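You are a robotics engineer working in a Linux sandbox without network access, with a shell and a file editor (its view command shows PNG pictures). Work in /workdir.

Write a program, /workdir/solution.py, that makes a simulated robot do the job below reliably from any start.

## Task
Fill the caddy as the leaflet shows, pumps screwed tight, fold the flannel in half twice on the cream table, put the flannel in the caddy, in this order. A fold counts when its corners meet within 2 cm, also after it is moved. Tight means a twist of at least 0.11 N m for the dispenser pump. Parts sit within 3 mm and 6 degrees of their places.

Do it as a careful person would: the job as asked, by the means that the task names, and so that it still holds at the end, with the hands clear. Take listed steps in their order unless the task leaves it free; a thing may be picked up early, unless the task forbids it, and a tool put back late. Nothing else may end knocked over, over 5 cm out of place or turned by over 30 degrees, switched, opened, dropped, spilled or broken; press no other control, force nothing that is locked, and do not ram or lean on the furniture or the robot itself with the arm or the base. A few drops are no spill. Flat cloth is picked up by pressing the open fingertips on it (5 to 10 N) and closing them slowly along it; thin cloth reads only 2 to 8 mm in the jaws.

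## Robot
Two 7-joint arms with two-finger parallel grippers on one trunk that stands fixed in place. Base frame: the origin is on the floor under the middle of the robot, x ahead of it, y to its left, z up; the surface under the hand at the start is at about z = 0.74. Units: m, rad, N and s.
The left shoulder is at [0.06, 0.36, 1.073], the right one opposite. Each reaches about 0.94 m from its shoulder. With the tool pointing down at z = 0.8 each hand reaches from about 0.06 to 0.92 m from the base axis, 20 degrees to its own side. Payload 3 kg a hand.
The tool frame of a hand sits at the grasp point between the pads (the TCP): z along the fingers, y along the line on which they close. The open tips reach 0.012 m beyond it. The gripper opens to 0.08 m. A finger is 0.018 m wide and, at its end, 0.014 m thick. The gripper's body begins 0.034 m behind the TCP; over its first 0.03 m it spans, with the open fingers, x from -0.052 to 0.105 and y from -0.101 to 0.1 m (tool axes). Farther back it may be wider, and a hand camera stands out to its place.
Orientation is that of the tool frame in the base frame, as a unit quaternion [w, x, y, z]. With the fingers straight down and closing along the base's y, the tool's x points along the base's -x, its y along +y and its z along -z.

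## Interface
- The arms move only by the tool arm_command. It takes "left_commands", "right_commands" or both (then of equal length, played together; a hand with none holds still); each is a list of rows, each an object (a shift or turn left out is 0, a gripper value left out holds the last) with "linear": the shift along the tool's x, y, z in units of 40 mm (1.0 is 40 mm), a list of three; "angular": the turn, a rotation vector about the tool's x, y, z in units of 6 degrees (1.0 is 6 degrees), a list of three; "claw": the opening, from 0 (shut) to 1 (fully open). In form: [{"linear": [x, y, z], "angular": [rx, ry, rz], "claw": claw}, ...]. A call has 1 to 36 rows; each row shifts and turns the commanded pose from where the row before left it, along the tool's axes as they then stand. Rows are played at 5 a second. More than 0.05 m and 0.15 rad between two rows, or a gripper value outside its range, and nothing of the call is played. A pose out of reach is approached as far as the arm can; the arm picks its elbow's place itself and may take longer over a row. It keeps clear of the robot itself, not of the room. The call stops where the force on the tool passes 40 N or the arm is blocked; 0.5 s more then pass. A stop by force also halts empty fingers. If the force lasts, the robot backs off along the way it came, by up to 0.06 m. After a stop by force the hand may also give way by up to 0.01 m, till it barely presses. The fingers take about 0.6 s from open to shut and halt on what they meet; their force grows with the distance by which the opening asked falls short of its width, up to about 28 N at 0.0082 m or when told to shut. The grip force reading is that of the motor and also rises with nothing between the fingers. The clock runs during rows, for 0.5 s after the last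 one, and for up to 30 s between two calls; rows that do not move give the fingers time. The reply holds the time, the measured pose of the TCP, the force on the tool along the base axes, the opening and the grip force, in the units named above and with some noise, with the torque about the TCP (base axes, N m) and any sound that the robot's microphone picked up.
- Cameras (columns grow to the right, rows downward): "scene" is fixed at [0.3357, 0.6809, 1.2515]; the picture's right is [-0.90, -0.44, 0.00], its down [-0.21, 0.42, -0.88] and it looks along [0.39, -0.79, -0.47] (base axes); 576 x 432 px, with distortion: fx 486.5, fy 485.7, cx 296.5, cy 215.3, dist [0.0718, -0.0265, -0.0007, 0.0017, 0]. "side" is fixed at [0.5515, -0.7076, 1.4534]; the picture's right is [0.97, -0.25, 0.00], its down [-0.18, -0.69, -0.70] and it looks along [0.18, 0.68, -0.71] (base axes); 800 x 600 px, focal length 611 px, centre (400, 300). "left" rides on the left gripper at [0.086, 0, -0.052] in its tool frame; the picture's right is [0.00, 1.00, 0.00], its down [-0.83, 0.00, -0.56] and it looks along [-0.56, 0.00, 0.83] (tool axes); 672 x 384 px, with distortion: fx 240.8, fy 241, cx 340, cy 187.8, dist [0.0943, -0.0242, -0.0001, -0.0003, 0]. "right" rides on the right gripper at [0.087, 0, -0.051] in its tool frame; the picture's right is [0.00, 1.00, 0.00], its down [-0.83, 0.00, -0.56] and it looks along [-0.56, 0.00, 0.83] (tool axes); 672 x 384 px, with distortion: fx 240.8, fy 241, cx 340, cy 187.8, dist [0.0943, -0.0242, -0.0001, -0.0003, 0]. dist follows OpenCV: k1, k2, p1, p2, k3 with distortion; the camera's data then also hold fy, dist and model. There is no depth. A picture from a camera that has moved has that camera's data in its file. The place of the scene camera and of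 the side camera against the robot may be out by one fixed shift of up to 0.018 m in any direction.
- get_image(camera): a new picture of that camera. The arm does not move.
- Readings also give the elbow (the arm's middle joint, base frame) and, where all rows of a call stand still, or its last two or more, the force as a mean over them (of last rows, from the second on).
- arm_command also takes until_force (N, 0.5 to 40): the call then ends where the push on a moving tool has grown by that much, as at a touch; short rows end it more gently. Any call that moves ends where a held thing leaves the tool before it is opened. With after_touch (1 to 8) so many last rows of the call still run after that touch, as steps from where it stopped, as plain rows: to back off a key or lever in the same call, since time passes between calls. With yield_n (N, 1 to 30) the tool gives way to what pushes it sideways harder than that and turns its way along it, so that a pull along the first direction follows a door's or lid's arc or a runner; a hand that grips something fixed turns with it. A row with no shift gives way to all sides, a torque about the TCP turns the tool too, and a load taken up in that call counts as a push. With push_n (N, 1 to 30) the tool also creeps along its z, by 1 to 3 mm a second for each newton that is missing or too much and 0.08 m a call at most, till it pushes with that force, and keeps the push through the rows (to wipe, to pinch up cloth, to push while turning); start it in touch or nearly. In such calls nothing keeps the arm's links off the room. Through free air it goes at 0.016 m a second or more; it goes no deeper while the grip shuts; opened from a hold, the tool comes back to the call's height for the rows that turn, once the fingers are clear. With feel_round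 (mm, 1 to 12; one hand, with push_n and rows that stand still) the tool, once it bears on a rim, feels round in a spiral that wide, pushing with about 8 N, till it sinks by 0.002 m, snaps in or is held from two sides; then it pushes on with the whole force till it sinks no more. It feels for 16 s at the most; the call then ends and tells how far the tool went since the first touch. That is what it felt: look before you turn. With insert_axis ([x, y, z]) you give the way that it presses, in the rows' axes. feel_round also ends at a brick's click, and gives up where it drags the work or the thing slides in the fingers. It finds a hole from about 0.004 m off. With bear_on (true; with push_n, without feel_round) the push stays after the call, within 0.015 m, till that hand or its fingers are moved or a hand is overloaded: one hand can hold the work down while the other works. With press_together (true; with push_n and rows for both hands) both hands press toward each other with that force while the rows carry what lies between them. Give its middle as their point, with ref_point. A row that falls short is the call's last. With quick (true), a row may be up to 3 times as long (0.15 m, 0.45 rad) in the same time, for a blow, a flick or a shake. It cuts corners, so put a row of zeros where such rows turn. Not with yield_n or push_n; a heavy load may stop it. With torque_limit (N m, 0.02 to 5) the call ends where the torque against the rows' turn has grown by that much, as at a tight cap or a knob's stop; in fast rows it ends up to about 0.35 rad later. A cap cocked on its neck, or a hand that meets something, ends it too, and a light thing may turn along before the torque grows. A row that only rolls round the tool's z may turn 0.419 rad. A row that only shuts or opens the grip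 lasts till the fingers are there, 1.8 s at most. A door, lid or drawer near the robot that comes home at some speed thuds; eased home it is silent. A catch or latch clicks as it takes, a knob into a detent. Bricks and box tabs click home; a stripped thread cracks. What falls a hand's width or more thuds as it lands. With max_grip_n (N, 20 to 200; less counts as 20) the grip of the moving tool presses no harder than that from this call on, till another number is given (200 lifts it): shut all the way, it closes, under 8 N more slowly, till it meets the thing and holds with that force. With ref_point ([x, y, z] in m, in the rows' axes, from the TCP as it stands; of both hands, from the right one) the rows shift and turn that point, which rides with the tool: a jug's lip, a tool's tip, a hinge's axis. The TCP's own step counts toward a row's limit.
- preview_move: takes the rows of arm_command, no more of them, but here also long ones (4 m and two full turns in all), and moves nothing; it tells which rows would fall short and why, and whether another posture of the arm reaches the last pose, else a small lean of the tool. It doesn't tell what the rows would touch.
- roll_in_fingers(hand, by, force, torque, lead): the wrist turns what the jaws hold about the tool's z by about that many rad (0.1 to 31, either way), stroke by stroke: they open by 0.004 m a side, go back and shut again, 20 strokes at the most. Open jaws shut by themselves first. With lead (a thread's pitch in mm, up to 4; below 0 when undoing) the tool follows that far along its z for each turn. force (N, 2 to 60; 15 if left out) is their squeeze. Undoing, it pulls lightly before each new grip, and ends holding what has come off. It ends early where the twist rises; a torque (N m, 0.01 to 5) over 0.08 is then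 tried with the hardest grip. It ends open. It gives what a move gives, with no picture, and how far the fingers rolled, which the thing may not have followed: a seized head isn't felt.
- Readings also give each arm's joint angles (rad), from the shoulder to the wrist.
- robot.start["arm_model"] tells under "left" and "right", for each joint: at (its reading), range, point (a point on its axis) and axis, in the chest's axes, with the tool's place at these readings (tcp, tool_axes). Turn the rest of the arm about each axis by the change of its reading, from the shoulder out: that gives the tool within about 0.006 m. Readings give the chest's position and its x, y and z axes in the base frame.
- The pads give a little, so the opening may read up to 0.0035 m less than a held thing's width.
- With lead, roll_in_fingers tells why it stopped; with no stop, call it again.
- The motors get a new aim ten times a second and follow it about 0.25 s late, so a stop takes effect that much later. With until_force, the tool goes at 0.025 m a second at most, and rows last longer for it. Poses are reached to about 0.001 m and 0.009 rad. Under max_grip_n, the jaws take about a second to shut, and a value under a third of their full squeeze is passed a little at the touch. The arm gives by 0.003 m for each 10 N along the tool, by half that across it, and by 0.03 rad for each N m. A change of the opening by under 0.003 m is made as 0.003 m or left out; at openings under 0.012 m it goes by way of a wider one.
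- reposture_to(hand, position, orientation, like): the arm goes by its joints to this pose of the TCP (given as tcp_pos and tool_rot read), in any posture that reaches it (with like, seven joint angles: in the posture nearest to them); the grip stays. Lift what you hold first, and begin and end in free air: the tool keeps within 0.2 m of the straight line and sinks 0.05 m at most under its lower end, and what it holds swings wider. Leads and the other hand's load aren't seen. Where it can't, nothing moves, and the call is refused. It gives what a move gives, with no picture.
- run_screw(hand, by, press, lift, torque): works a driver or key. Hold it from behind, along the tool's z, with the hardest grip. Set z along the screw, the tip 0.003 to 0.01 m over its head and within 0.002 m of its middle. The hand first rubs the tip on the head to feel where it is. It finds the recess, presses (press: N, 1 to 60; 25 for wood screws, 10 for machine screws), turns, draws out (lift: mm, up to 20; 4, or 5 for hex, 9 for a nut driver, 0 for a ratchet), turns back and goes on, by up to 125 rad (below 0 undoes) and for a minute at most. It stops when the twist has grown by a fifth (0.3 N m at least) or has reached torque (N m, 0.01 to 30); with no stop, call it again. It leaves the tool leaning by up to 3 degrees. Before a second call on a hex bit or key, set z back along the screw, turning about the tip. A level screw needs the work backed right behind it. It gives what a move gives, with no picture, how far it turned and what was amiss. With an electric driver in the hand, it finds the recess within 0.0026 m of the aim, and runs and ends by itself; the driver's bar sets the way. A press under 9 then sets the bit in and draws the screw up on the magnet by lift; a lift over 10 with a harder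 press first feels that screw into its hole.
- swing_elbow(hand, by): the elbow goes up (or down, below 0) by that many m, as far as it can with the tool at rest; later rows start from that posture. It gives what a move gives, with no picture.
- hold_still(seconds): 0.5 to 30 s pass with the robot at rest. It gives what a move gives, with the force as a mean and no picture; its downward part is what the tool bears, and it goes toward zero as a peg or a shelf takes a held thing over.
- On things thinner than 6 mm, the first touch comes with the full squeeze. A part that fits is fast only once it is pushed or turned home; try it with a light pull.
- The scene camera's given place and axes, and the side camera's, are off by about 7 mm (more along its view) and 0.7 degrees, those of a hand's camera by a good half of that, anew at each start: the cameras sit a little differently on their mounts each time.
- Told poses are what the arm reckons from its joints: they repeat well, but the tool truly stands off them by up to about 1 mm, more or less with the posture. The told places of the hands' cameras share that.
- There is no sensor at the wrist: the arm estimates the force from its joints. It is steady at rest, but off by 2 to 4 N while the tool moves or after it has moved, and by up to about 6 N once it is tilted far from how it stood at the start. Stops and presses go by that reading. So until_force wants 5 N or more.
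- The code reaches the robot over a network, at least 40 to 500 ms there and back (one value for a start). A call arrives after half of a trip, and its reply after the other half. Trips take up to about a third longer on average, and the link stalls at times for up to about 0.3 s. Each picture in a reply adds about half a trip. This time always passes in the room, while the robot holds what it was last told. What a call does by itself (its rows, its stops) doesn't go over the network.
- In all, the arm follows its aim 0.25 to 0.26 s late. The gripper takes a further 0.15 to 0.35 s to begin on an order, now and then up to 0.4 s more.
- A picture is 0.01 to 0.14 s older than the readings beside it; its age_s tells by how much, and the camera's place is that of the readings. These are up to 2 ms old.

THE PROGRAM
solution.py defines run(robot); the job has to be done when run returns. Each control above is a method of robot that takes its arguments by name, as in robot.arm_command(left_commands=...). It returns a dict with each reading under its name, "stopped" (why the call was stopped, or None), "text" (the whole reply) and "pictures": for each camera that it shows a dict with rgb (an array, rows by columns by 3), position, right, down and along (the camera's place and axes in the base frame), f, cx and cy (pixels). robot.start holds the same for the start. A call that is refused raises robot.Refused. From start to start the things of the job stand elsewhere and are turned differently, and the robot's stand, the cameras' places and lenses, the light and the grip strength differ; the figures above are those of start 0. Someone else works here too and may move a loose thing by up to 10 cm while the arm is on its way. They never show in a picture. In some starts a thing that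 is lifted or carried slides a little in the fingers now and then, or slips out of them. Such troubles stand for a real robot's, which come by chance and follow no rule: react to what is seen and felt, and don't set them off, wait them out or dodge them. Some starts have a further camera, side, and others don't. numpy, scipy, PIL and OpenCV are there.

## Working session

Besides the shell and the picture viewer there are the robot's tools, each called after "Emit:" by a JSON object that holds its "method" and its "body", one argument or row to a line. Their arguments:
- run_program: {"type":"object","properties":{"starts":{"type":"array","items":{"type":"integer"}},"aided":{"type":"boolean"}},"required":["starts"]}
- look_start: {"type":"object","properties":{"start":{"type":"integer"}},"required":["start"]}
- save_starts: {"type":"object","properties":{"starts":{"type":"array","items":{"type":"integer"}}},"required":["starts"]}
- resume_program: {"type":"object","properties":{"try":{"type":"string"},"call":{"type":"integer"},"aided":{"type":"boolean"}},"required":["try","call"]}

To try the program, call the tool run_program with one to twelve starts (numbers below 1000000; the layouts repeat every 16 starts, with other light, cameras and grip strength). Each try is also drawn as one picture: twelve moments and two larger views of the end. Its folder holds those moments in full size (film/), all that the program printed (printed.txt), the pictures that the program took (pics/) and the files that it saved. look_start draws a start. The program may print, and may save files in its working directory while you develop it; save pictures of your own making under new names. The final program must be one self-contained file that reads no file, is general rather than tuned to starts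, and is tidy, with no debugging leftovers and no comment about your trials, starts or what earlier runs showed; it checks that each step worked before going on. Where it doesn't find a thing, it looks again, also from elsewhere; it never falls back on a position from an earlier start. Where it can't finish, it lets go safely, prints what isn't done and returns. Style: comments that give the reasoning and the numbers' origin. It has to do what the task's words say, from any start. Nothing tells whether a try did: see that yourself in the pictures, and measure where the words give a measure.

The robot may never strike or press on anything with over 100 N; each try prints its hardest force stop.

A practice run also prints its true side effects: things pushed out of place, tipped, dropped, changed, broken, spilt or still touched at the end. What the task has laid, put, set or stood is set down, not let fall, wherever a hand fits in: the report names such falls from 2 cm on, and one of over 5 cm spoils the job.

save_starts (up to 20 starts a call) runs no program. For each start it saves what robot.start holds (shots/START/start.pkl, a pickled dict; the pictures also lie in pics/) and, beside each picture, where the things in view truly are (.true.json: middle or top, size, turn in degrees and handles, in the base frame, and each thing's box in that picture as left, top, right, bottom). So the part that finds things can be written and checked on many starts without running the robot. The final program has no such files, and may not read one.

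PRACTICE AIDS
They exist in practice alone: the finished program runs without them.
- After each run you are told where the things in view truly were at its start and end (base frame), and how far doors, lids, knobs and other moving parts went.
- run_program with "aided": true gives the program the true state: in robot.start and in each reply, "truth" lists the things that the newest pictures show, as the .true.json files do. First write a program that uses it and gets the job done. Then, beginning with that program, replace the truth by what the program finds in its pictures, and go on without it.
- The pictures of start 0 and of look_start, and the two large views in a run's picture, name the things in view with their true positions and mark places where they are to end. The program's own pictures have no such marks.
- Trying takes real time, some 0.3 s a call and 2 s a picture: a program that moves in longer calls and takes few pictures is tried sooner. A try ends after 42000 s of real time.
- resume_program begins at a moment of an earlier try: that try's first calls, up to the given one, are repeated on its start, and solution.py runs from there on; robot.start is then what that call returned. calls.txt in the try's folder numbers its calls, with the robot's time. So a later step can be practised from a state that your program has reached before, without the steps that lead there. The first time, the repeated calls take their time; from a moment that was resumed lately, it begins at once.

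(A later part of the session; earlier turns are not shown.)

```bash
cd /workdir; cat src/80_flannel.py
```

```text
# ---------------------------------------------------------------------------------------------
# Folding the flannel
# ---------------------------------------------------------------------------------------------
# How an edge of 1, 2 or 4 layers is pinched: the opening; the outer finger's gap from the edge;
# how much higher the inner fingertip stands, which is the cloth's pressed thickness; the most lean.
PINCHES = {1: (0.05, 0.009, 0.0035, 20), 2: (0.058, 0.009, 0.0065, 20), 4: (0.078, 0.011, 0.012, 9)}
HELD = 0.0015           # each layer keeps the shut jaws at least so far apart
FINGER = 0.014          # a fingertip's thickness
LINE = 0.135            # the y about which the flannel is spread: both arms reach far enough there
# In the second fold the upper layer becomes the inner one, whose way round the bend is shorter by pi
# times the layers' spacing. It is laid with a wave that takes up about that length, else its corner
# would stick out by more than 2 cm.
SLACK = 0.019
ABREAST = 0.222         # the two hands can't come nearer to each other than this
CARRY_AT = 0.058        # the folded flannel is carried by its near edge, so far from the loose corners
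# The outline after 0, 1 and 2 folds: its short side (from, to) and its long side (from, to). The
# upper bounds are passed where the corners lie more than about 2 cm apart.
SHAPES = [(0.265, 0.3, 0.265, 0.3), (0.125, 0.153, 0.27, 0.303), (0.12, 0.153, 0.13, 0.164)]


def jaw(xy, z, inward, side, lean=0.0, slant=0.0):
    """The pose for an edge: closing along the heading `inward`, the camera to that side of it (1: left).
    The fingers `lean` inward and `slant` along the edge, the way the camera looks."""
    return Pose(at(xy, z), tool(inward - 90 * side, lean, inward) @ rotation([0.0, -math.radians(slant), 0.0]))


def folds_in(outline):
    """How many folds the outline shows, or None if it isn't a neat rectangle."""
    short, long = outline.sides
    for folds, (a, b, c, d) in enumerate(SHAPES):
        if a < short < b and c < long < d and outline.area > 0.84 * short * long:
            return folds
    return None


def near_hem(outline):
    """The left and right corner of a hem that lies free toward the robot, or None."""
    found = []
    for (i, _, _), (j, _, _) in itertools.permutations(outline.tips(), 2):
        left, right = outline.points[i], outline.points[j]
        inward = wrap(heading(left - right) - 90)
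        # Between two corners that don't share a hem, the outline strays far from the straight line.
        if (0.225 < dist(left, right) < 0.295 and abs(inward) < 40 and outline.bow(i, j) < 0.06
                and max(left[0], right[0]) < 0.75 and (outline.middle - left) @ towards(inward) > 0):
            found.append((outline.bow(i, j) + 0.3 * abs(dist(left, right) - SIDE), (left, right)))
    return min(found, key=lambda hem: hem[0], default=(0, None))[1]


class Folding:
    """The flannel is spread and folded by both hands, watched by the left one's camera."""

    def __init__(self, arms, scene):
        self.arms, self.scene = arms, scene
        self.left, self.right = arms.hands
        self.sides = {self.left: 1, self.right: -1}
        self.last_y = 0.27      # where to look for it first: it lies to the left of the caddy
        self.folds = 0
        self.holders = []       # the hands that have shut on it
        self.steps = []         # what has been tried on it

    def overview(self):
        """The flannel's whole outline from above."""
        left, right = self.left, self.right
        for xy in ((0.66, self.last_y), (0.6, self.last_y), (0.63, 0.15), (0.63, 0.4), (0.63, -0.1)):
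            self.arms.insist(self.arms.move({left: [left.overhead(left.pose), Pose(at(xy, 1.02), tool())],
                                             right: [right.overhead(right.pose), REST['right']]}, opening=WIDE, settle=1))
            with contextlib.suppress(Trouble):
                outline = Outline(left.look(), LAYER * 2 ** self.folds)
                if outline.seen.mean() > 0.97:
                    self.last_y = outline.middle[1]
                    return outline
        raise Trouble('the flannel was not found')

    def keep_clear(self, outline):
        """Note where the flannel lies, so that the caddy isn't slid into it, and take the left hand away."""
        polygon = cv2.boxPoints(cv2.minAreaRect(outline.points.astype(np.float32))).astype(float)
        self.scene.heaps = [Thing(Body('flannel', 'pink', [Prism(polygon, 0.0, 0.04)]), Pose.standing(0, 0, 0))]
        self.left.travel(REST['left'])

    def carry(self, stages, layers=1, **options):
        """Move the hands that hold the flannel from stage to stage; they must still hold it then."""
        arrived = self.arms.move({hand: [stage[hand] for stage in stages] for hand in stages[0]}, **options)
        if any(hand.width < HELD * layers for hand in stages[0]):
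            raise Trouble('the flannel is not between the fingers')
        self.arms.insist(arrived or not self.arms.stopped)

    def pinch(self, spots, layers):
        """Take the flannel by its edge. spots: {hand: (point on the edge, heading inward, side)}.

        The inner fingertip presses on the cloth and stays put, so that the cloth doesn't shift. The
        outer one slides along the table and shoves the edge up against it. The hand leans so that
        both tips bear at once; aiming 3 to 6 mm too deep gives the 5 to 10 N a tip that this takes.
        """
        opening, gap, step, most_lean = PINCHES[layers]
        sink, shut = 0.002 + 0.001 * layers, 0.0045 * layers

        def stance(point, inward, side, width, slant):
            lean = min(math.degrees(math.asin(step / (width + FINGER))), most_lean)
            cos, sin = towards(lean)
            return jaw(point + towards(inward) * (opening - gap - cos * width / 2 - TIP * sin),
                       TABLE + sin * (width / 2 + FINGER) + TIP * cos - sink + slant * 1e-4, inward, side, lean, slant)

        widths = np.linspace(opening, shut, 1 + math.ceil((opening - shut) / 0.006))
        for slant in range(0, 25, 2):
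            paths = {hand: [stance(*spot, width, slant) for width in widths] for hand, spot in spots.items()}
            if all(hand.stretch(pose) < 0.695 for hand, path in paths.items() for pose in path):
                break
        for hand, path in paths.items():
            self.check_room(hand, path[0], opening)
        self.arms.insist(self.arms.move({hand: [path[0].shifted(UP * 0.05), path[0].shifted(UP * 0.012)]
                                         for hand, path in paths.items()}, opening=opening, settle=1))
        self.arms.insist(self.arms.move({hand: path[:1] for hand, path in paths.items()},
                                        speed=0.04, settle=1, pressing=True))
        self.holders = list(spots)
        # The fingers start a row later than the arm, so the first row only lifts a hair.
        paths = {hand: [path[0].shifted(UP * 0.0002)] + path[1:] for hand, path in paths.items()}
        if self.arms.play(paths, [*widths[1:], 0.0], pressing=True):
            self.arms.play({hand: [hand.aim] * 2 for hand in spots}, [None] * 2, pressing=True)
        else:
            self.arms.grip(list(spots), 0.0)
        self.carry([{hand: hand.aim.shifted(UP * 0.025) for hand in spots}], layers, speed=0.08)

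    def check_room(self, hand, pose, opening):
        points = pose.points(gripper(opening))
        if hand.stretch(pose) > 0.7 or any(thing.gap(points) < LEAST_ROOM for thing in self.scene.known()):
            raise Trouble('the flannel lies where the hand cannot take it')

    def let_go(self, inward, opening, share=1.0):
        """Open so that the finger on the `inward` side stays put, or by that share, and doesn't drag the cloth."""
        steps = np.array([1, 2, 3, 4, 4, 4]) / 4
        self.arms.play({hand: [hand.aim.shifted(at(-towards(angle) * share * opening / 2 * k, 0.0012 * k)) for k in steps]
                        for hand, angle in inward.items()}, [*(0.006 + opening * steps[:4]), None, None])
        self.holders = []

    def open_up(self, opening):
        self.arms.grip(self.holders, opening)
        self.holders = []

    def put_down(self):
        """After a trouble: lay down what a hand still holds, over the table, and let go."""
        holders, self.holders = [hand for hand in self.holders if hand.width > HELD], []
        if holders and min(hand.pose.p[2] for hand in holders) > TABLE + 0.08:
            hand = holders[0]
            other, side = next(other for other in self.sides if other is not hand), self.sides[hand]
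            other.grip(WIDE)
            other.move(other.overhead(other.pose), REST[other.name])
            hand.move(hand.leaning(at(hand.pose.xy, 1.1), 0), hand.leaning([0.7, LINE + side * 0.15, 1.1], 0),
                      hand.leaning([0.66, LINE - side * 0.1, TABLE + 0.03], 90 * side), speed=0.15)
            holders, self.folds = [hand], 0
        for hand in holders:
            hand.move(hand.pose.raised_to(TABLE + 0.032), speed=0.1)
            hand.grip(0.05)

    def lay_anew(self, outline):
        """Lift the flannel by a tip, another each time, till it hangs, and lay it down away from the
        robot. What hangs lowest is always a corner, and that ends nearest, ready to be dragged."""
        hand = self.left
        spots = [(outline.points[k], inward, 1 if wrap(inward) > 0 else -1) for k, _, inward in outline.tips()]
        spots.sort(key=lambda spot: dist(spot[0], hand.shoulder[:2]))
        spots = [spot for spot in spots if hand.reaches(jaw(spot[0], TABLE, *spot[1:]))] or spots[:1]
        if not spots:
            raise Trouble('no corner of the flannel is in view')
        point, inward, side = spots[(self.steps.count(self.lay_anew) - 1) % len(spots)]
        hand.travel(hand.leaning(at(point, TABLE + 0.11), inward - 90 * side), 0.05)
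        self.pinch({hand: (point, inward, side)}, 1)
        self.folds, self.last_y = 0, LINE + 0.1
        way = ([0.62, LINE + 0.27, 1.1], [0.68, LINE + 0.2, 0.93], [0.74, LINE + 0.09, 0.82], [0.82, LINE - 0.03, 0.775])
        self.carry([{hand: hand.pose.raised_to(CRUISE)}] + [{hand: hand.leaning(p, 0)} for p in way], speed=0.15)
        self.open_up(0.06)

    def drag_out(self, outline):
        """Take a heap by its sharpest near corner and drag that along the table's edge, past the
        middle. The cloth trails out behind it, with a hem toward the robot."""
        hand, options = self.left, []
        for k, angle, inward in outline.tips():
            tip, yaw = outline.points[k], heading(outline.middle - outline.points[k]) + 6
            poses = [Pose(at(tip + towards(inward) * 0.023, TABLE + 0.0135 + slant * 1e-4), tool(yaw + turn, slant, yaw))
                     for slant in range(0, 31, 5) for turn in (0, 180)]
            options += [(angle + 400 * tip[0], tip, pose) for pose in poses if hand.reaches(pose)][:1]
        if not options:
            raise Trouble('no corner of the flannel is within reach')
        _, tip, pose = min(options, key=lambda option: option[0])
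        self.check_room(hand, pose, 0.04)
        hand.travel(pose.raised_to(TABLE + 0.09), 0.04)
        if np.linalg.norm(Outline(hand.look()).points - tip, axis=1).min() > 0.012:
            raise Trouble('the flannel is not where it was')
        hand.move(pose.shifted(UP * 0.0145), settle=1)
        hand.move(pose, speed=0.04, settle=1, pressing=True)
        self.holders = [hand]
        # Rows that move a hair keep their 0.2 s, so the fingers close along the cloth in 1.2 s.
        if not self.arms.play({hand: [pose.shifted(UP * 0.0003 * (k % 2)) for k in range(8)]},
                              [*np.linspace(0.04, 0.0, 7)[1:], None, None], pressing=True):
            hand.grip(0.0)
        way = ((max(tip[0] - 0.022, 0.645), tip[1] - 0.005, -30), (0.645, LINE + 0.195, 30),
               (0.645, LINE + 0.09, 80), (0.66, LINE - 0.11, 100))
        self.last_y = LINE
        self.carry([{hand: hand.leaning([x, y, TABLE + 0.025], yaw)} for x, y, yaw in way], speed=0.15)
        self.open_up(0.06)

    def take_hem(self, left, right, slack=0.0):
        """Pinch a hem near both its corners, after a close look at each. Returns half the hands' distance."""
        inward, across = heading(left - right) - 90, unit(left - right)
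        self.arms.insist(self.arms.move(
            {hand: [jaw(corner - across * side * 0.022 + towards(inward) * 0.02, TABLE + 0.1, inward, side)]
             for (hand, side), corner in zip(self.sides.items(), (left, right))}, opening=0.05, settle=1))
        seen = [Outline(hand.look()).corner(inward + side * 135)[0] for hand, side in self.sides.items()]
        if max(dist(seen[0], left), dist(seen[1], right)) > 0.06 or not 0.2 < dist(*seen) < 0.3:
            raise Trouble('the flannel is not where it was')
        left, right = seen
        inward, across = heading(left - right) - 90, unit(left - right)
        inset = float(np.clip((dist(left, right) - slack - ABREAST) / 2, 0.008, 0.025))
        self.pinch({hand: (corner - across * side * inset, inward, side)
                    for (hand, side), corner in zip(self.sides.items(), seen)}, 1)
        return dist(left, right) / 2 - inset

    def abreast(self, half, x, z, lean=0, y=None, inward=0):
        """Both hands side by side, leaning more where they must to reach."""
        poses = {}
        for hand, side in self.sides.items():
            xy = np.array([x, LINE if y is None else y]) + towards(inward + 90) * side * max(half, ABREAST / 2)
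            pose = jaw(xy, z, inward, side, lean)
            poses[hand] = pose if hand.stretch(pose) < 0.695 else hand.leaning(pose.p, inward - 90 * side, least=lean)
        return poses

    def hang(self, half):
        """Let the flannel hang free just off the table's edge, where its creases fall out. Drawn
        forward from there, it comes over the edge flat."""
        self.last_y = LINE
        self.carry([{hand: hand.pose.raised_to(TABLE + 0.13) for hand in self.sides}, self.abreast(half, 0.63, 1.04),
                    self.abreast(half, 0.52, 1.04), self.abreast(half, 0.52, 0.97)], speed=0.15, settle=2)

    def spread(self, outline):
        """Lay the flannel out flat, held by its near hem."""
        half = self.take_hem(*near_hem(outline)) + 0.003
        self.hang(half)
        self.carry([self.abreast(half, 0.62, 0.93), self.abreast(half, 0.8, 0.8, 25), self.abreast(half, 0.84, 0.785, 30)],
                   speed=0.13)
        self.open_up(0.05)

    def first_fold(self, outline):
        """Lay the flannel out from its hem till the other hem lies on the table, then bring the held
        one back onto that. The last 6 cm go by two looks at the lower corners."""
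        half = self.take_hem(outline.corner(135)[0], outline.corner(-135)[0], SLACK) + 0.0015
        self.hang(half)
        self.carry([self.abreast(half, 0.62, 0.93), self.abreast(half, 0.812, 0.84, 20), self.abreast(half, 0.715, 0.8)],
                   speed=0.12, settle=1)
        for short, z in ((0.018, 0.778), (0.0, 0.775)):
            left, right = (lower_corner(hand.look(), 0, -90 * side) for hand, side in self.sides.items())
            inward = heading(left - right) - 90
            if abs(dist(left, right) - SIDE) > 0.03 or abs(wrap(inward)) > 20:
                raise Trouble('the lower hem does not lie flat')
            # Once let go, the pinched hem falls 37 mm in front of the TCP. The slack is given at the left
            # end, which is folded next; that shift skews the flap by 3.5 degrees, so the hands turn against it.
            x, y = (left + right) / 2 + towards(inward) * (0.037 + short) - towards(inward + 90) * (SLACK / 2 + 0.004)
            self.carry([self.abreast(half - SLACK / 2, x, z, 0, y, inward - 3.5)], speed=0.07, settle=1)
        self.let_go({hand: inward for hand in self.sides}, 0.045)
        self.folds = 1

    def second_fold(self, outline):
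        """Take the left end by both layers, about midway, and lay it on the right end."""
        hand = self.left
        left, right = (outline.points[outline.farthest(angle)] for angle in (135, -135))
        inward = heading(right - left)
        ahead, back, depth = towards(inward + 90), -towards(inward), 0.06
        self.arms.insist(hand.move(jaw(left + ahead * depth - back * 0.02, TABLE + 0.11, inward, -1), opening=0.05, settle=1))
        close = Outline(hand.look(), 2 * LAYER)
        corner = close.points[close.farthest(inward - 135)]
        if dist(corner, left) > 0.035:
            raise Trouble('the flannel is not where it was')
        self.pinch({hand: (close.edge_point(corner, ahead, depth, back), inward, -1)}, 2)

        def over(xy, z):
            return {hand: jaw(xy + ahead * depth, z, inward, -1)}

        # The pinched end falls 40 mm beyond the TCP once let go.
        middle = (corner + right) / 2
        self.carry([over(middle + back * 0.045, 0.835), over(middle - back * 0.005, 0.84),
                    over(right + back * 0.062, 0.797)], speed=0.1, settle=1)
        with contextlib.suppress(Trouble):
            seen = lower_corner(hand.look(), inward + 180, inward + 90)
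            right = seen if dist(seen, right) < 0.03 else right
        self.carry([over(right + back * 0.04 + ahead * 0.003, 0.785)], speed=0.06, settle=1)
        self.let_go({hand: inward + 180}, 0.055, 0.7)
        hand.move(hand.pose.shifted(at(-back * 0.02, 0.05)), speed=0.08)
        self.folds = 2

    def next_step(self, outline):
        """The step that suits the flannel as it lies. Where one has not helped (a drag once, the
        others twice running), it would not help again, and the flannel is laid anew."""
        (left, left_fault), (right, right_fault) = outline.corner(135), outline.corner(-135)
        if self.folds == 1:
            step = self.second_fold
        elif max(left_fault, right_fault) < 0.005 and 0.265 < dist(left, right) < 0.295 and outline.area > 0.055:
            step = self.first_fold
        else:
            step = self.spread if near_hem(outline) else self.drag_out
        runs = 1 if step == self.drag_out else 2
        return self.lay_anew if self.steps[-runs:] == [step] * runs else step

    def fold(self):
        """Take the flannel, step by step as it is seen to lie, to two folds. Returns its outline then."""
        for _ in range(9):
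            outline = self.overview()
            folds = folds_in(outline)
            self.folds = folds if folds is not None and folds <= self.folds else 0
            if self.folds == 2:
                self.keep_clear(outline)
                return outline
            self.steps.append(self.next_step(outline))
            self.steps[-1](outline)
        raise Trouble('the flannel does not come to lie neatly')

    def lay_in_tray(self):
        """Carry the folded flannel by its near edge, close to the loose corners, so that the layers
        can't shift. It is lowered onto the tray's far side and drawn back till it lies flat."""
        hand, scene = self.right, self.scene
        outline = self.fold()
        scene.relocate(scene.caddy)
        inward = wrap(outline.yaw, 90)
        ahead, leftward, depth = towards(inward), towards(inward + 90), CARRY_AT
        corner = outline.points[outline.farthest(inward - 135)]
        hand.travel(jaw(corner + leftward * depth + ahead * 0.03, TABLE + 0.11, inward, -1))
        close = Outline(hand.look(), 0.022)
        if dist(close.points[close.farthest(inward - 135)], corner) > 0.035:
            raise Trouble('the flannel is not where it was')
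        edge = close.edge_point(close.points[close.farthest(inward - 135)], leftward, depth, -ahead)
        self.pinch({hand: (edge, inward, -1)}, 4)
        grip, final = edge + ahead * 0.06, scene.caddy.pose.yaw + 90
        away = towards(final)
        end = (scene.caddy.pose.points([TRAY_X, 0.004, 0.0]) + yawed(final - inward) @ at(grip - outline.middle, 0.0))[:2]

        def over(xy, z, angle=final):
            return {hand: hand.leaning(at(xy, z), angle + 90)}

        # At 1.04 m its lower edge passes over the pumps.
        self.carry([over(grip + ahead * 0.03, 0.83, inward), over(grip + ahead * 0.05, 0.95, inward),
                    over(grip + ahead * 0.02, 1.04, inward)], 4, speed=0.1)
        self.carry([over(end + away * 0.05, 1.04), over(end + away * 0.09, 0.95), over(end + away * 0.09, 0.9)], 4,
                   speed=0.15, settle=3)
        self.carry([over(end + away * 0.085, 0.862), over(end + away * 0.012, 0.805), over(end, 0.795), over(end, 0.774)], 4,
                   speed=0.07, settle=1, pressing=True)
        self.open_in_tray(final)
        hand.move(hand.aim.shifted(UP * 0.06), speed=0.08)

    def open_in_tray(self, inward):
        """The inner fingertip stays put on the cloth, so that no layer springs back. The hand tips as
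        it opens and so lifts the outer finger over the rim; where it can't reach for that, it rises."""
        hand, shares = self.right, np.linspace(0, 1, 9)
        widths = hand.width + (0.07 - hand.width) * shares
        tips = [np.array([0.0, -width / 2, TIP]) for width in widths]
        for lean in range(14, -1, -2):
            turns = [tipped(lean * share, inward + 180) @ hand.aim.R for share in shares]
            path = [Pose(hand.aim.points(tips[0]) - R @ tip, R) for R, tip in zip(turns, tips)]
            if hand.stretch(path[-1]) < 0.697:
                break
        rise = max(TABLE + RIM + 0.003 - path[-1].points([0.0, widths[-1] / 2, TIP])[2], 0.0)
        path = [pose.shifted(UP * (0.0002 + rise * share)) for pose, share in zip(path, shares)]
        self.arms.play({hand: path + path[-1:]}, [*widths[1:], None, None], pressing=True)
        self.holders = []

    def check_in_tray(self):
        caddy = self.scene.caddy.pose
        outline = Outline(self.scene.view(caddy.points([TRAY_X, 0.0, 0.0])[:2], 0), FLOOR + 4 * LAYER)
        if dist(outline.middle, caddy.points([TRAY_X, 0.0, 0.0])[:2]) > 0.035 or outline.sides[1] > 0.19:
            raise Trouble('the flannel does not lie neatly in the tray')
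```

```bash
cd /workdir; cat dev/e17.py; cat dev/spy.py; cat dev/r3.py; cat src/90_run.py
```

```text
# ---- cloth trials: slack, carry on the table
import os
ORDER=None; P={}
def gaps(c): return np.round(sorted(np.linalg.norm((c[i]-c[j])[:2])*1000 for i in range(4) for j in range(i))).astype(int).tolist()
def look(h,tag): S.tag=tag; return h.look()
def state(F,tag):
    global ORDER
    S.tag=tag; o=F.overview(); c=S.cloth(tag)
    if ORDER is None: ORDER=list(np.argsort(-c[:,2]))
    c=c[ORDER]; m=c[:,:2].mean(0)-o.middle; a=o.yaw+90*round((heading(m)+135-o.yaw)/90)
    q=(c[:,:2]-c[3,:2])@yawed(a)[:2,:2]*1000
    log('STATE',tag,np.round(q[:3]).astype(int).tolist(),'z',np.round((c[:3,2]-c[3,2])*1000).astype(int).tolist(),'gap',gaps(c)[-1],'yaw %.0f'%wrap(a),'sides',o.sides.round(3),o.middle.round(3),'t',S.last['time'])
    F.left.move(REST['left'])
    return o,wrap(a),gaps(c)[-1]
def lc(*a,f=lower_corner): r=f(*a); log('  lower corner',r); S.cloth('  '); return r
lower_corner=lc
EDGE=0.551
def face(A,F,outline,inward,tag,grip=90,lay=45,rel='low',depth=0.04,over=0.021,press=0.015,glide=0.0):
    hand=A.right; ahead,leftward=towards(inward),towards(inward+90)
    corner=outline.points[outline.farthest(inward-135)]
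    hand.travel(Pose(at(corner+leftward*0.07+ahead*0.06,TABLE+0.12),tool(inward)),0.06)
    close=Outline(look(hand,tag+'c'),0.022); corner=close.points[close.farthest(inward-135)]
    edge=close.edge_point(corner,leftward,depth,-ahead); spot=edge+leftward*(0.07-depth)+ahead*0.065
    pose=Pose(at(spot,TABLE+TIP+press),tool(inward))
    hand.move(pose.shifted(UP*0.025)); hand.move(pose,speed=0.04,settle=2,pressing=True); log('  pressed',hand.force,hand.pose.p)
    hand.move(Pose([EDGE-over-0.004+0.065,spot[1],pose.p[2]],tool(0)),speed=0.05,settle=1,pressing=True); log('  slid',hand.force,hand.pose.p)
    y=spot[1]-(0.07-depth)
    hand.move(hand.aim.shifted(UP*0.03),Pose([0.56,spot[1],0.86],tool(0)),speed=0.1)
    def J(x,z,th,y=y): return jaw([x,y],z,0,-1,th)
    def tip(th,x=EDGE,z=0.748): p=J(x,z,th); return p.shifted(-p.R[:,2]*TIP)
    A.insist(hand.move(J(0.48,0.86,10),J(0.47,0.75,90),opening=0.078))
    A.insist(hand.move(tip(90,z=0.738),speed=0.1,settle=1)); look(hand,tag+'a'); S.cloth('  about')
    ws=np.linspace(0.078,0.028,6)[1:]
    A.insist(A.play({hand:[tip(90,z=0.738+0.0028*(i+1)) for i in range(5)]},list(ws)))
    if grip<90: A.insist(hand.move(tip(grip,x=EDGE+0.003,z=0.756),turn=6))
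    hand.grip(0.0); F.holders=[hand]; look(hand,tag+'p'); log('  pinched',hand.width); S.cloth('  up')
    F.carry([{hand:J(0.555,0.80,(grip+lay)/2)},{hand:J(0.61,0.87,lay)},{hand:J(0.64,0.93,lay)}],2,speed=0.1,turn=5)
    F.carry([{hand:J(0.62,1.0,lay,-0.02)}],2,speed=0.15)
    th,z={'low':(28,0.778),'tip':(28,0.78),'up':(45,0.795)}[rel]
    E,yy=0.615,0.06; xe=E+0.012+0.4*(z-TABLE); g=E+glide
    F.carry([{hand:J(g+0.12,0.93,lay,yy)},{hand:J(g+0.12,0.89,lay,yy)}],2,speed=0.15,settle=2); look(hand,tag+'h'); S.cloth('  hang')
    F.carry([{hand:J(g+0.115,0.864,lay,yy)},{hand:J(E+0.05,0.82,lay,yy)},{hand:J(xe,z,th,yy)}],2,speed=0.07,turn=5,settle=1); look(hand,tag+'l'); S.cloth('  laid'); log('  laid',S.thing('flannel')[0])
    F.holders=[]
    if rel=='low':
        hand.grip(0.032); look(hand,tag+'o'); S.cloth('  open')
        hand.move(hand.pose.shifted([-0.022,0,0.0]),hand.pose.shifted([-0.03,0,0.04]),speed=0.05)
    if rel=='tip':
        A.play({hand:[J(xe-0.0005*i,z+0.001*i,th*(1-i/6),yy) for i in range(1,7)]},list(np.linspace(0.016,0.05,6))); look(hand,tag+'o'); S.cloth('  open')
        hand.move(hand.pose.shifted([-0.004,0,0.04]),speed=0.05)
    if rel=='up':
        hand.grip(0.036); look(hand,tag+'o'); S.cloth('  open')
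        hand.move(hand.pose.shifted([-0.03,0,0.04]),speed=0.05)
    hand.move(J(0.58,0.92,10,yy))
VAR=[dict(grip=g,rel=r,glide=l) for g in(90,60) for l in(0.0,0.04) for r in('low','tip','up')]
STARTS=[0,4,5,16,20,21,32,36,37,48,52,53]
def run(robot):
    globals()['S']=Spy(robot); A=Arms(S); sc=Scene(A.right); F=Folding(A,sc); t0=time.time(); k=STARTS.index(start_number()); out=[]
    log('SLACK','V%d'%(k%4))
    try:
        F.keep_clear(F.overview()); sc.calibrate(); sc.calibrate_by_caddy(A.left); pickle.dump({h.name:h.mount for h in A.hands},open('mounts.pkl','wb')); sc.heaps=[]
        f2=F.second_fold; F.second_fold=lambda o:(S.cloth('fold1'),f2(o))
        retried(F.fold,F.put_down,2); o,yaw,g=state(F,'fold'); out.append(g)
        for i in range(3):
            kw=VAR[(k+i*7)%len(VAR)]; log('CARRY',kw)
            face(A,F,o,yaw,'t%d'%i,**kw)
            o,yaw,g=state(F,'t%d_x'%i); out.append(g)
            if g>26: break
    except Exception as e: log(traceback.format_exc()); print('EXC',str(e)[:80])
    print(out,round(time.time()-t0),S.last['time'])
# ---- dev harness: logs calls, saves pictures, keeps truth
import pickle, time, traceback
_log=open('log.txt','w')
np.set_printoptions(precision=4,suppress=True,linewidth=200)
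def log(*a,**k): print(*a,file=_log,flush=True,**k)
class Spy:
    def __init__(s,robot):
        s.r=robot; s.start=robot.start; s.Refused=robot.Refused; s.last=dict(robot.start); s.truth=robot.start.get('truth'); s.n=0; s.tag=None; s.k=0; s.calls=open('rows.txt','w')
    def __getattr__(s,name):
        f=getattr(s.r,name)
        def g(**kw):
            s.k+=1
            try: rep=f(**kw)
            except s.Refused as e: log('REFUSED',name,str(e)[:200]); raise
            s.last.update({k:v for k,v in rep.items() if k!='pictures'})
            if rep.get('truth'): s.truth=rep['truth']
            if name=='get_image':
                cam=kw['camera']; d=dict(rep['pictures'][cam]); d['readings']={k:v for k,v in s.last.items() if k not in('text','arm_model','pictures')}; d['cam']=cam
                d['rgb']=np.asarray(d['rgb']).astype(np.uint8); s.n+=1
                tag=s.tag or '%03d'%s.n; s.tag=None
                pickle.dump(d,open(f'shot_{tag}.pkl','wb')); log(f'#{s.k} shot',tag,cam)
            elif name!='preview_move':
                l=s.last; ex=[x for x in rep['text'].split('\n') if x and not x.startswith(('left_','right_','chest','time','truth','stops so far')) and 'joints allow' not in x]
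                hs=[h for h in('left','right') if h+'_commands' in kw or kw.get('hand')==h]
                print(f"#{s.k} t={l['time']:.1f} {name[:4]}",*[f"{h[0]}{len(kw.get(h+'_commands',[]))} p={l[h+'_tcp_pos']} F={l[h+'_contact_force']} w={l[h+'_grip_width']} g={l[h+'_gripper_force']} j={l[h+'_joint angles']}" for h in hs],' '.join(ex)[:300],file=s.calls,flush=True)
                if ex: log(f"#{s.k} t={l['time']:.1f}",' '.join(ex)[:170])
            return rep
        return g
    def things(s):
        t=s.truth or []
        return t['things'] if isinstance(t,dict) and 'things' in t else t
    def thing(s,name): return [t for t in s.things() if t['name']==name and 'centre' in t]
    def cloth(s,tag=''):
        t=s.thing('flannel')
        if t:
            if tag: log(tag,'cloth',t[0]['own_corners'],'open',t[0]['lies_open'],'top',t[0]['top_z'],f"#{s.k} t={s.last['time']}")
            return np.array(t[0]['own_corners'])
def start_number():
    import os
    try: return int(os.getcwd().split('start')[-1].split('_')[0])
    except ValueError: return 0
# ---- instrumented full run
NAMES={'caddy':'caddy','soap':'soap bar','hand wash':'hand wash bottle','hand lotion':'hand lotion bottle','pump holder':'pump holder','pump':'dispenser pump'}
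def err(thing,pose=None):
    pose=pose or thing.pose; b=thing.body
    if pose is None: return b.name+' None'
    c=pose.points([0,-0.007,-0.0095] if b is PUMP else [0,0,b.corners[:,2].max()/2]); ts=S.thing(NAMES[b.name])
    if not ts: return b.name+' at %s y%.0f'%(c.round(3),pose.yaw)
    t=min(ts,key=lambda t:dist(t['centre'],c)); e=(c-np.array(t['centre']))*1000
    return '%s e=%.1f,%.1f,%.1f y%.1f tilt %s/%.1f'%(b.name,*e,wrap(pose.yaw-t['yaw'],b.symmetry),t.get('tilt'),math.degrees(math.acos(min(1,pose.R[2,2]))))
def now(): return '#%d t=%.0f'%(S.k,S.last['time'])
def spy_on(cls,name,after,before=None):
    f=getattr(cls,name)
    def g(self,*a,**k):
        if before: before(self,*a,**k)
        try: r=f(self,*a,**k)
        except Trouble as e:
            if not getattr(e,'told',0): log('  !',name,e,now()); e.told=1
            raise
        after(self,r,*a,**k); return r
    g.__name__=name; setattr(cls,name,g)
def gaps(c): return np.round(sorted(np.linalg.norm((c[i]-c[j])[:2])*1000 for i in range(4) for j in range(i))).astype(int).tolist()
SUMMARY=[]
def cloth_note(tag,o=None):
    c=S.cloth(tag)
    log(tag,now(),'gaps',c is not None and gaps(c),o and ('sides',o.sides,'area %.4f'%o.area,'folds',folds_in(o),o.middle)); return c
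def instrument():
    f0=align
    def al(body,pose,shots,others=(),frame=None,ways=ON_TABLE,**k):
        p,q=f0(body,pose,shots,others,frame,ways,**k); al.all.append(round(q,2))
        if 'mount' in k: log('  mount q%.2f'%q,k['mount'])
        return p,q
    al.all=[]; globals()['align']=al
    spy_on(Scene,'best_fit',lambda s,r,t,st,sh,*a: log('  fit',r,sorted(al.all)[-3:],t.pose is not None and ('a%.2f '%agreement(t.body,t.pose,sh,s.known(t))+err(t))),lambda *a:al.all.clear())
    spy_on(Scene,'survey',lambda s,r: log('survey',*[err(t) for t in s.things],now(),sep='\n  '))
    spy_on(Scene,'calibrate_by_caddy',lambda s,r,h: pickle.dump({'right':s.hand.mount,'left':h.mount},open('mounts.pkl','wb')))
    spy_on(Filling,'refit_in_hand',lambda s,r,sh,any_way: log('  jaws',al.all,s.was,'->',err(s.carried.thing)),lambda s,sh,any_way:(al.all.clear(),setattr(s,'was',err(s.carried.thing))))
    spy_on(Filling,'move_to',lambda s,r,t,*a: log('moved',t.body.name,now()),lambda s,t,r,*a: log('move',t.body.name,'cost %.0f w %.3f op %.3f pick'%(r.cost,r.width,r.opening),(t.pose@r.held.inverse()).p,round(s.hand.twist(t.pose@r.held.inverse())),round(tilt_of(t.pose@r.held.inverse())),'put',round(s.hand.twist(r.goal@r.held.inverse())),round(tilt_of(r.goal@r.held.inverse())),now()))
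    spy_on(Filling,'slide',lambda s,r,g,P: log('slid',r,'grip',g.p,round(g.yaw),round(tilt_of(g)),'miss',(s.scene.caddy.pose.xy-P[-1].xy).round(3),round(s.scene.caddy.pose.yaw-P[-1].yaw),'to',P[-1].xy,round(P[-1].yaw),now()))
    spy_on(Filling,'descend',lambda s,r,p,f: log('  descend',r,'dz %.1f'%(1000*(s.hand.pose.p[2]-p.p[2])),'w',s.hand.width,s.hand.force,now()))
    spy_on(Filling,'screw',lambda s,r,*a,**k: log('screw',r,s.hand.pose.p,now()))
    for n in('put_in','fit_pump','make_room','put_back','recover'): spy_on(Filling,n,lambda s,r,*a,n=n: log('DONE',n,*[x.body.name for x in a],now()))
    spy_on(Filling,'seen_down',lambda s,r,p,b: log('pump end',r,err(p),err(b),'spout %.0f'%wrap(p.pose.yaw-s.scene.caddy.pose.yaw),[t for t in S.thing('dispenser pump') if dist(t['centre'],p.middle)<0.04]))
    spy_on(Filling,'drag',lambda s,r,t: log('dragged',r,t.body.name,now()))
    spy_on(Filling,'straddle',lambda s,r,p,b: log('straddled',now()))
    spy_on(Folding,'overview',lambda s,r: cloth_note('over%d'%s.folds,r))
    for n in('drag_out','spread','first_fold','second_fold','lay_in_tray','put_down'): spy_on(Folding,n,lambda s,r,*a,n=n: log('DONE',n,now()))
    spy_on(Folding,'pinch',lambda s,r,sp,l: log('  pinched',l,[h.width for h in sp],now()))
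    spy_on(Folding,'check_in_tray',lambda s,r: SUMMARY.append((lambda c:c is not None and gaps(c)[-1])(cloth_note('end'))))
    def lc(*a,f=lower_corner): r=f(*a); log('  lower corner',r); S.cloth('  '); return r
    globals()['lower_corner']=lc
_run=run
def run(robot):
    global S,CARRY_AT
    S=Spy(robot); t0=time.time(); instrument(); k=start_number()
    CARRY_AT=[0.045,0.058,0.07][k%3]; log('CARRY_AT',CARRY_AT)
    try: _run(S)
    except Exception as e: log(traceback.format_exc()); print('EXC',str(e)[:80])
    print(SUMMARY,round(time.time()-t0),S.last['time'])
# ---------------------------------------------------------------------------------------------
# The job
# ---------------------------------------------------------------------------------------------
def run(robot):
    arms = Arms(robot)
    scene = Scene(arms.right)
    filling, folding = Filling(arms, scene), Folding(arms, scene)

    def look_round():
        folding.keep_clear(folding.overview())
        scene.calibrate()
        scene.survey()
        scene.calibrate_by_caddy(arms.left)

    # The leaflet's order: the soap, both bottles, both pumps. The far pump goes first, so that the
    # near one isn't in the hand's way.
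    rigid = [('find the things', look_round)]
    rigid += [(f'put the {part.body.name} in its pocket', functools.partial(filling.put_in, part))
              for part in (scene.soap, scene.wash, scene.lotion)]
    rigid += [(f'screw a pump onto the {bottle.body.name}', functools.partial(filling.fit_pump, bottle))
              for bottle in (scene.lotion, scene.wash)]
    steps = [(name, step, filling.recover, filling.set_back, 7) for name, step in rigid]
    steps += [('make room beside the caddy', filling.make_room, filling.recover, filling.set_back, 4),
              ('fold the flannel twice', folding.fold, folding.put_down, folding.put_down, 7),
              ('slide the caddy back', filling.put_back, filling.recover, filling.set_back, 4),
              ('lay the flannel in the caddy', folding.lay_in_tray, folding.put_down, folding.put_down, 4),
              ('see it lie neatly there', folding.check_in_tray, folding.put_down, folding.put_down, 1)]

    for done, (_, step, recover, let_go, tries) in enumerate(steps):
        try:
            retried(step, recover, tries)
        except (Trouble, robot.Refused) as trouble:
            print(f'Stopped: {trouble}. Not done:', '; '.join(name for name, *_ in steps[done:]))
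            with contextlib.suppress(Trouble, robot.Refused):
                let_go()
            break
    for hand in arms.hands:
        with contextlib.suppress(Trouble, robot.Refused):
            hand.travel(REST[hand.name])
```

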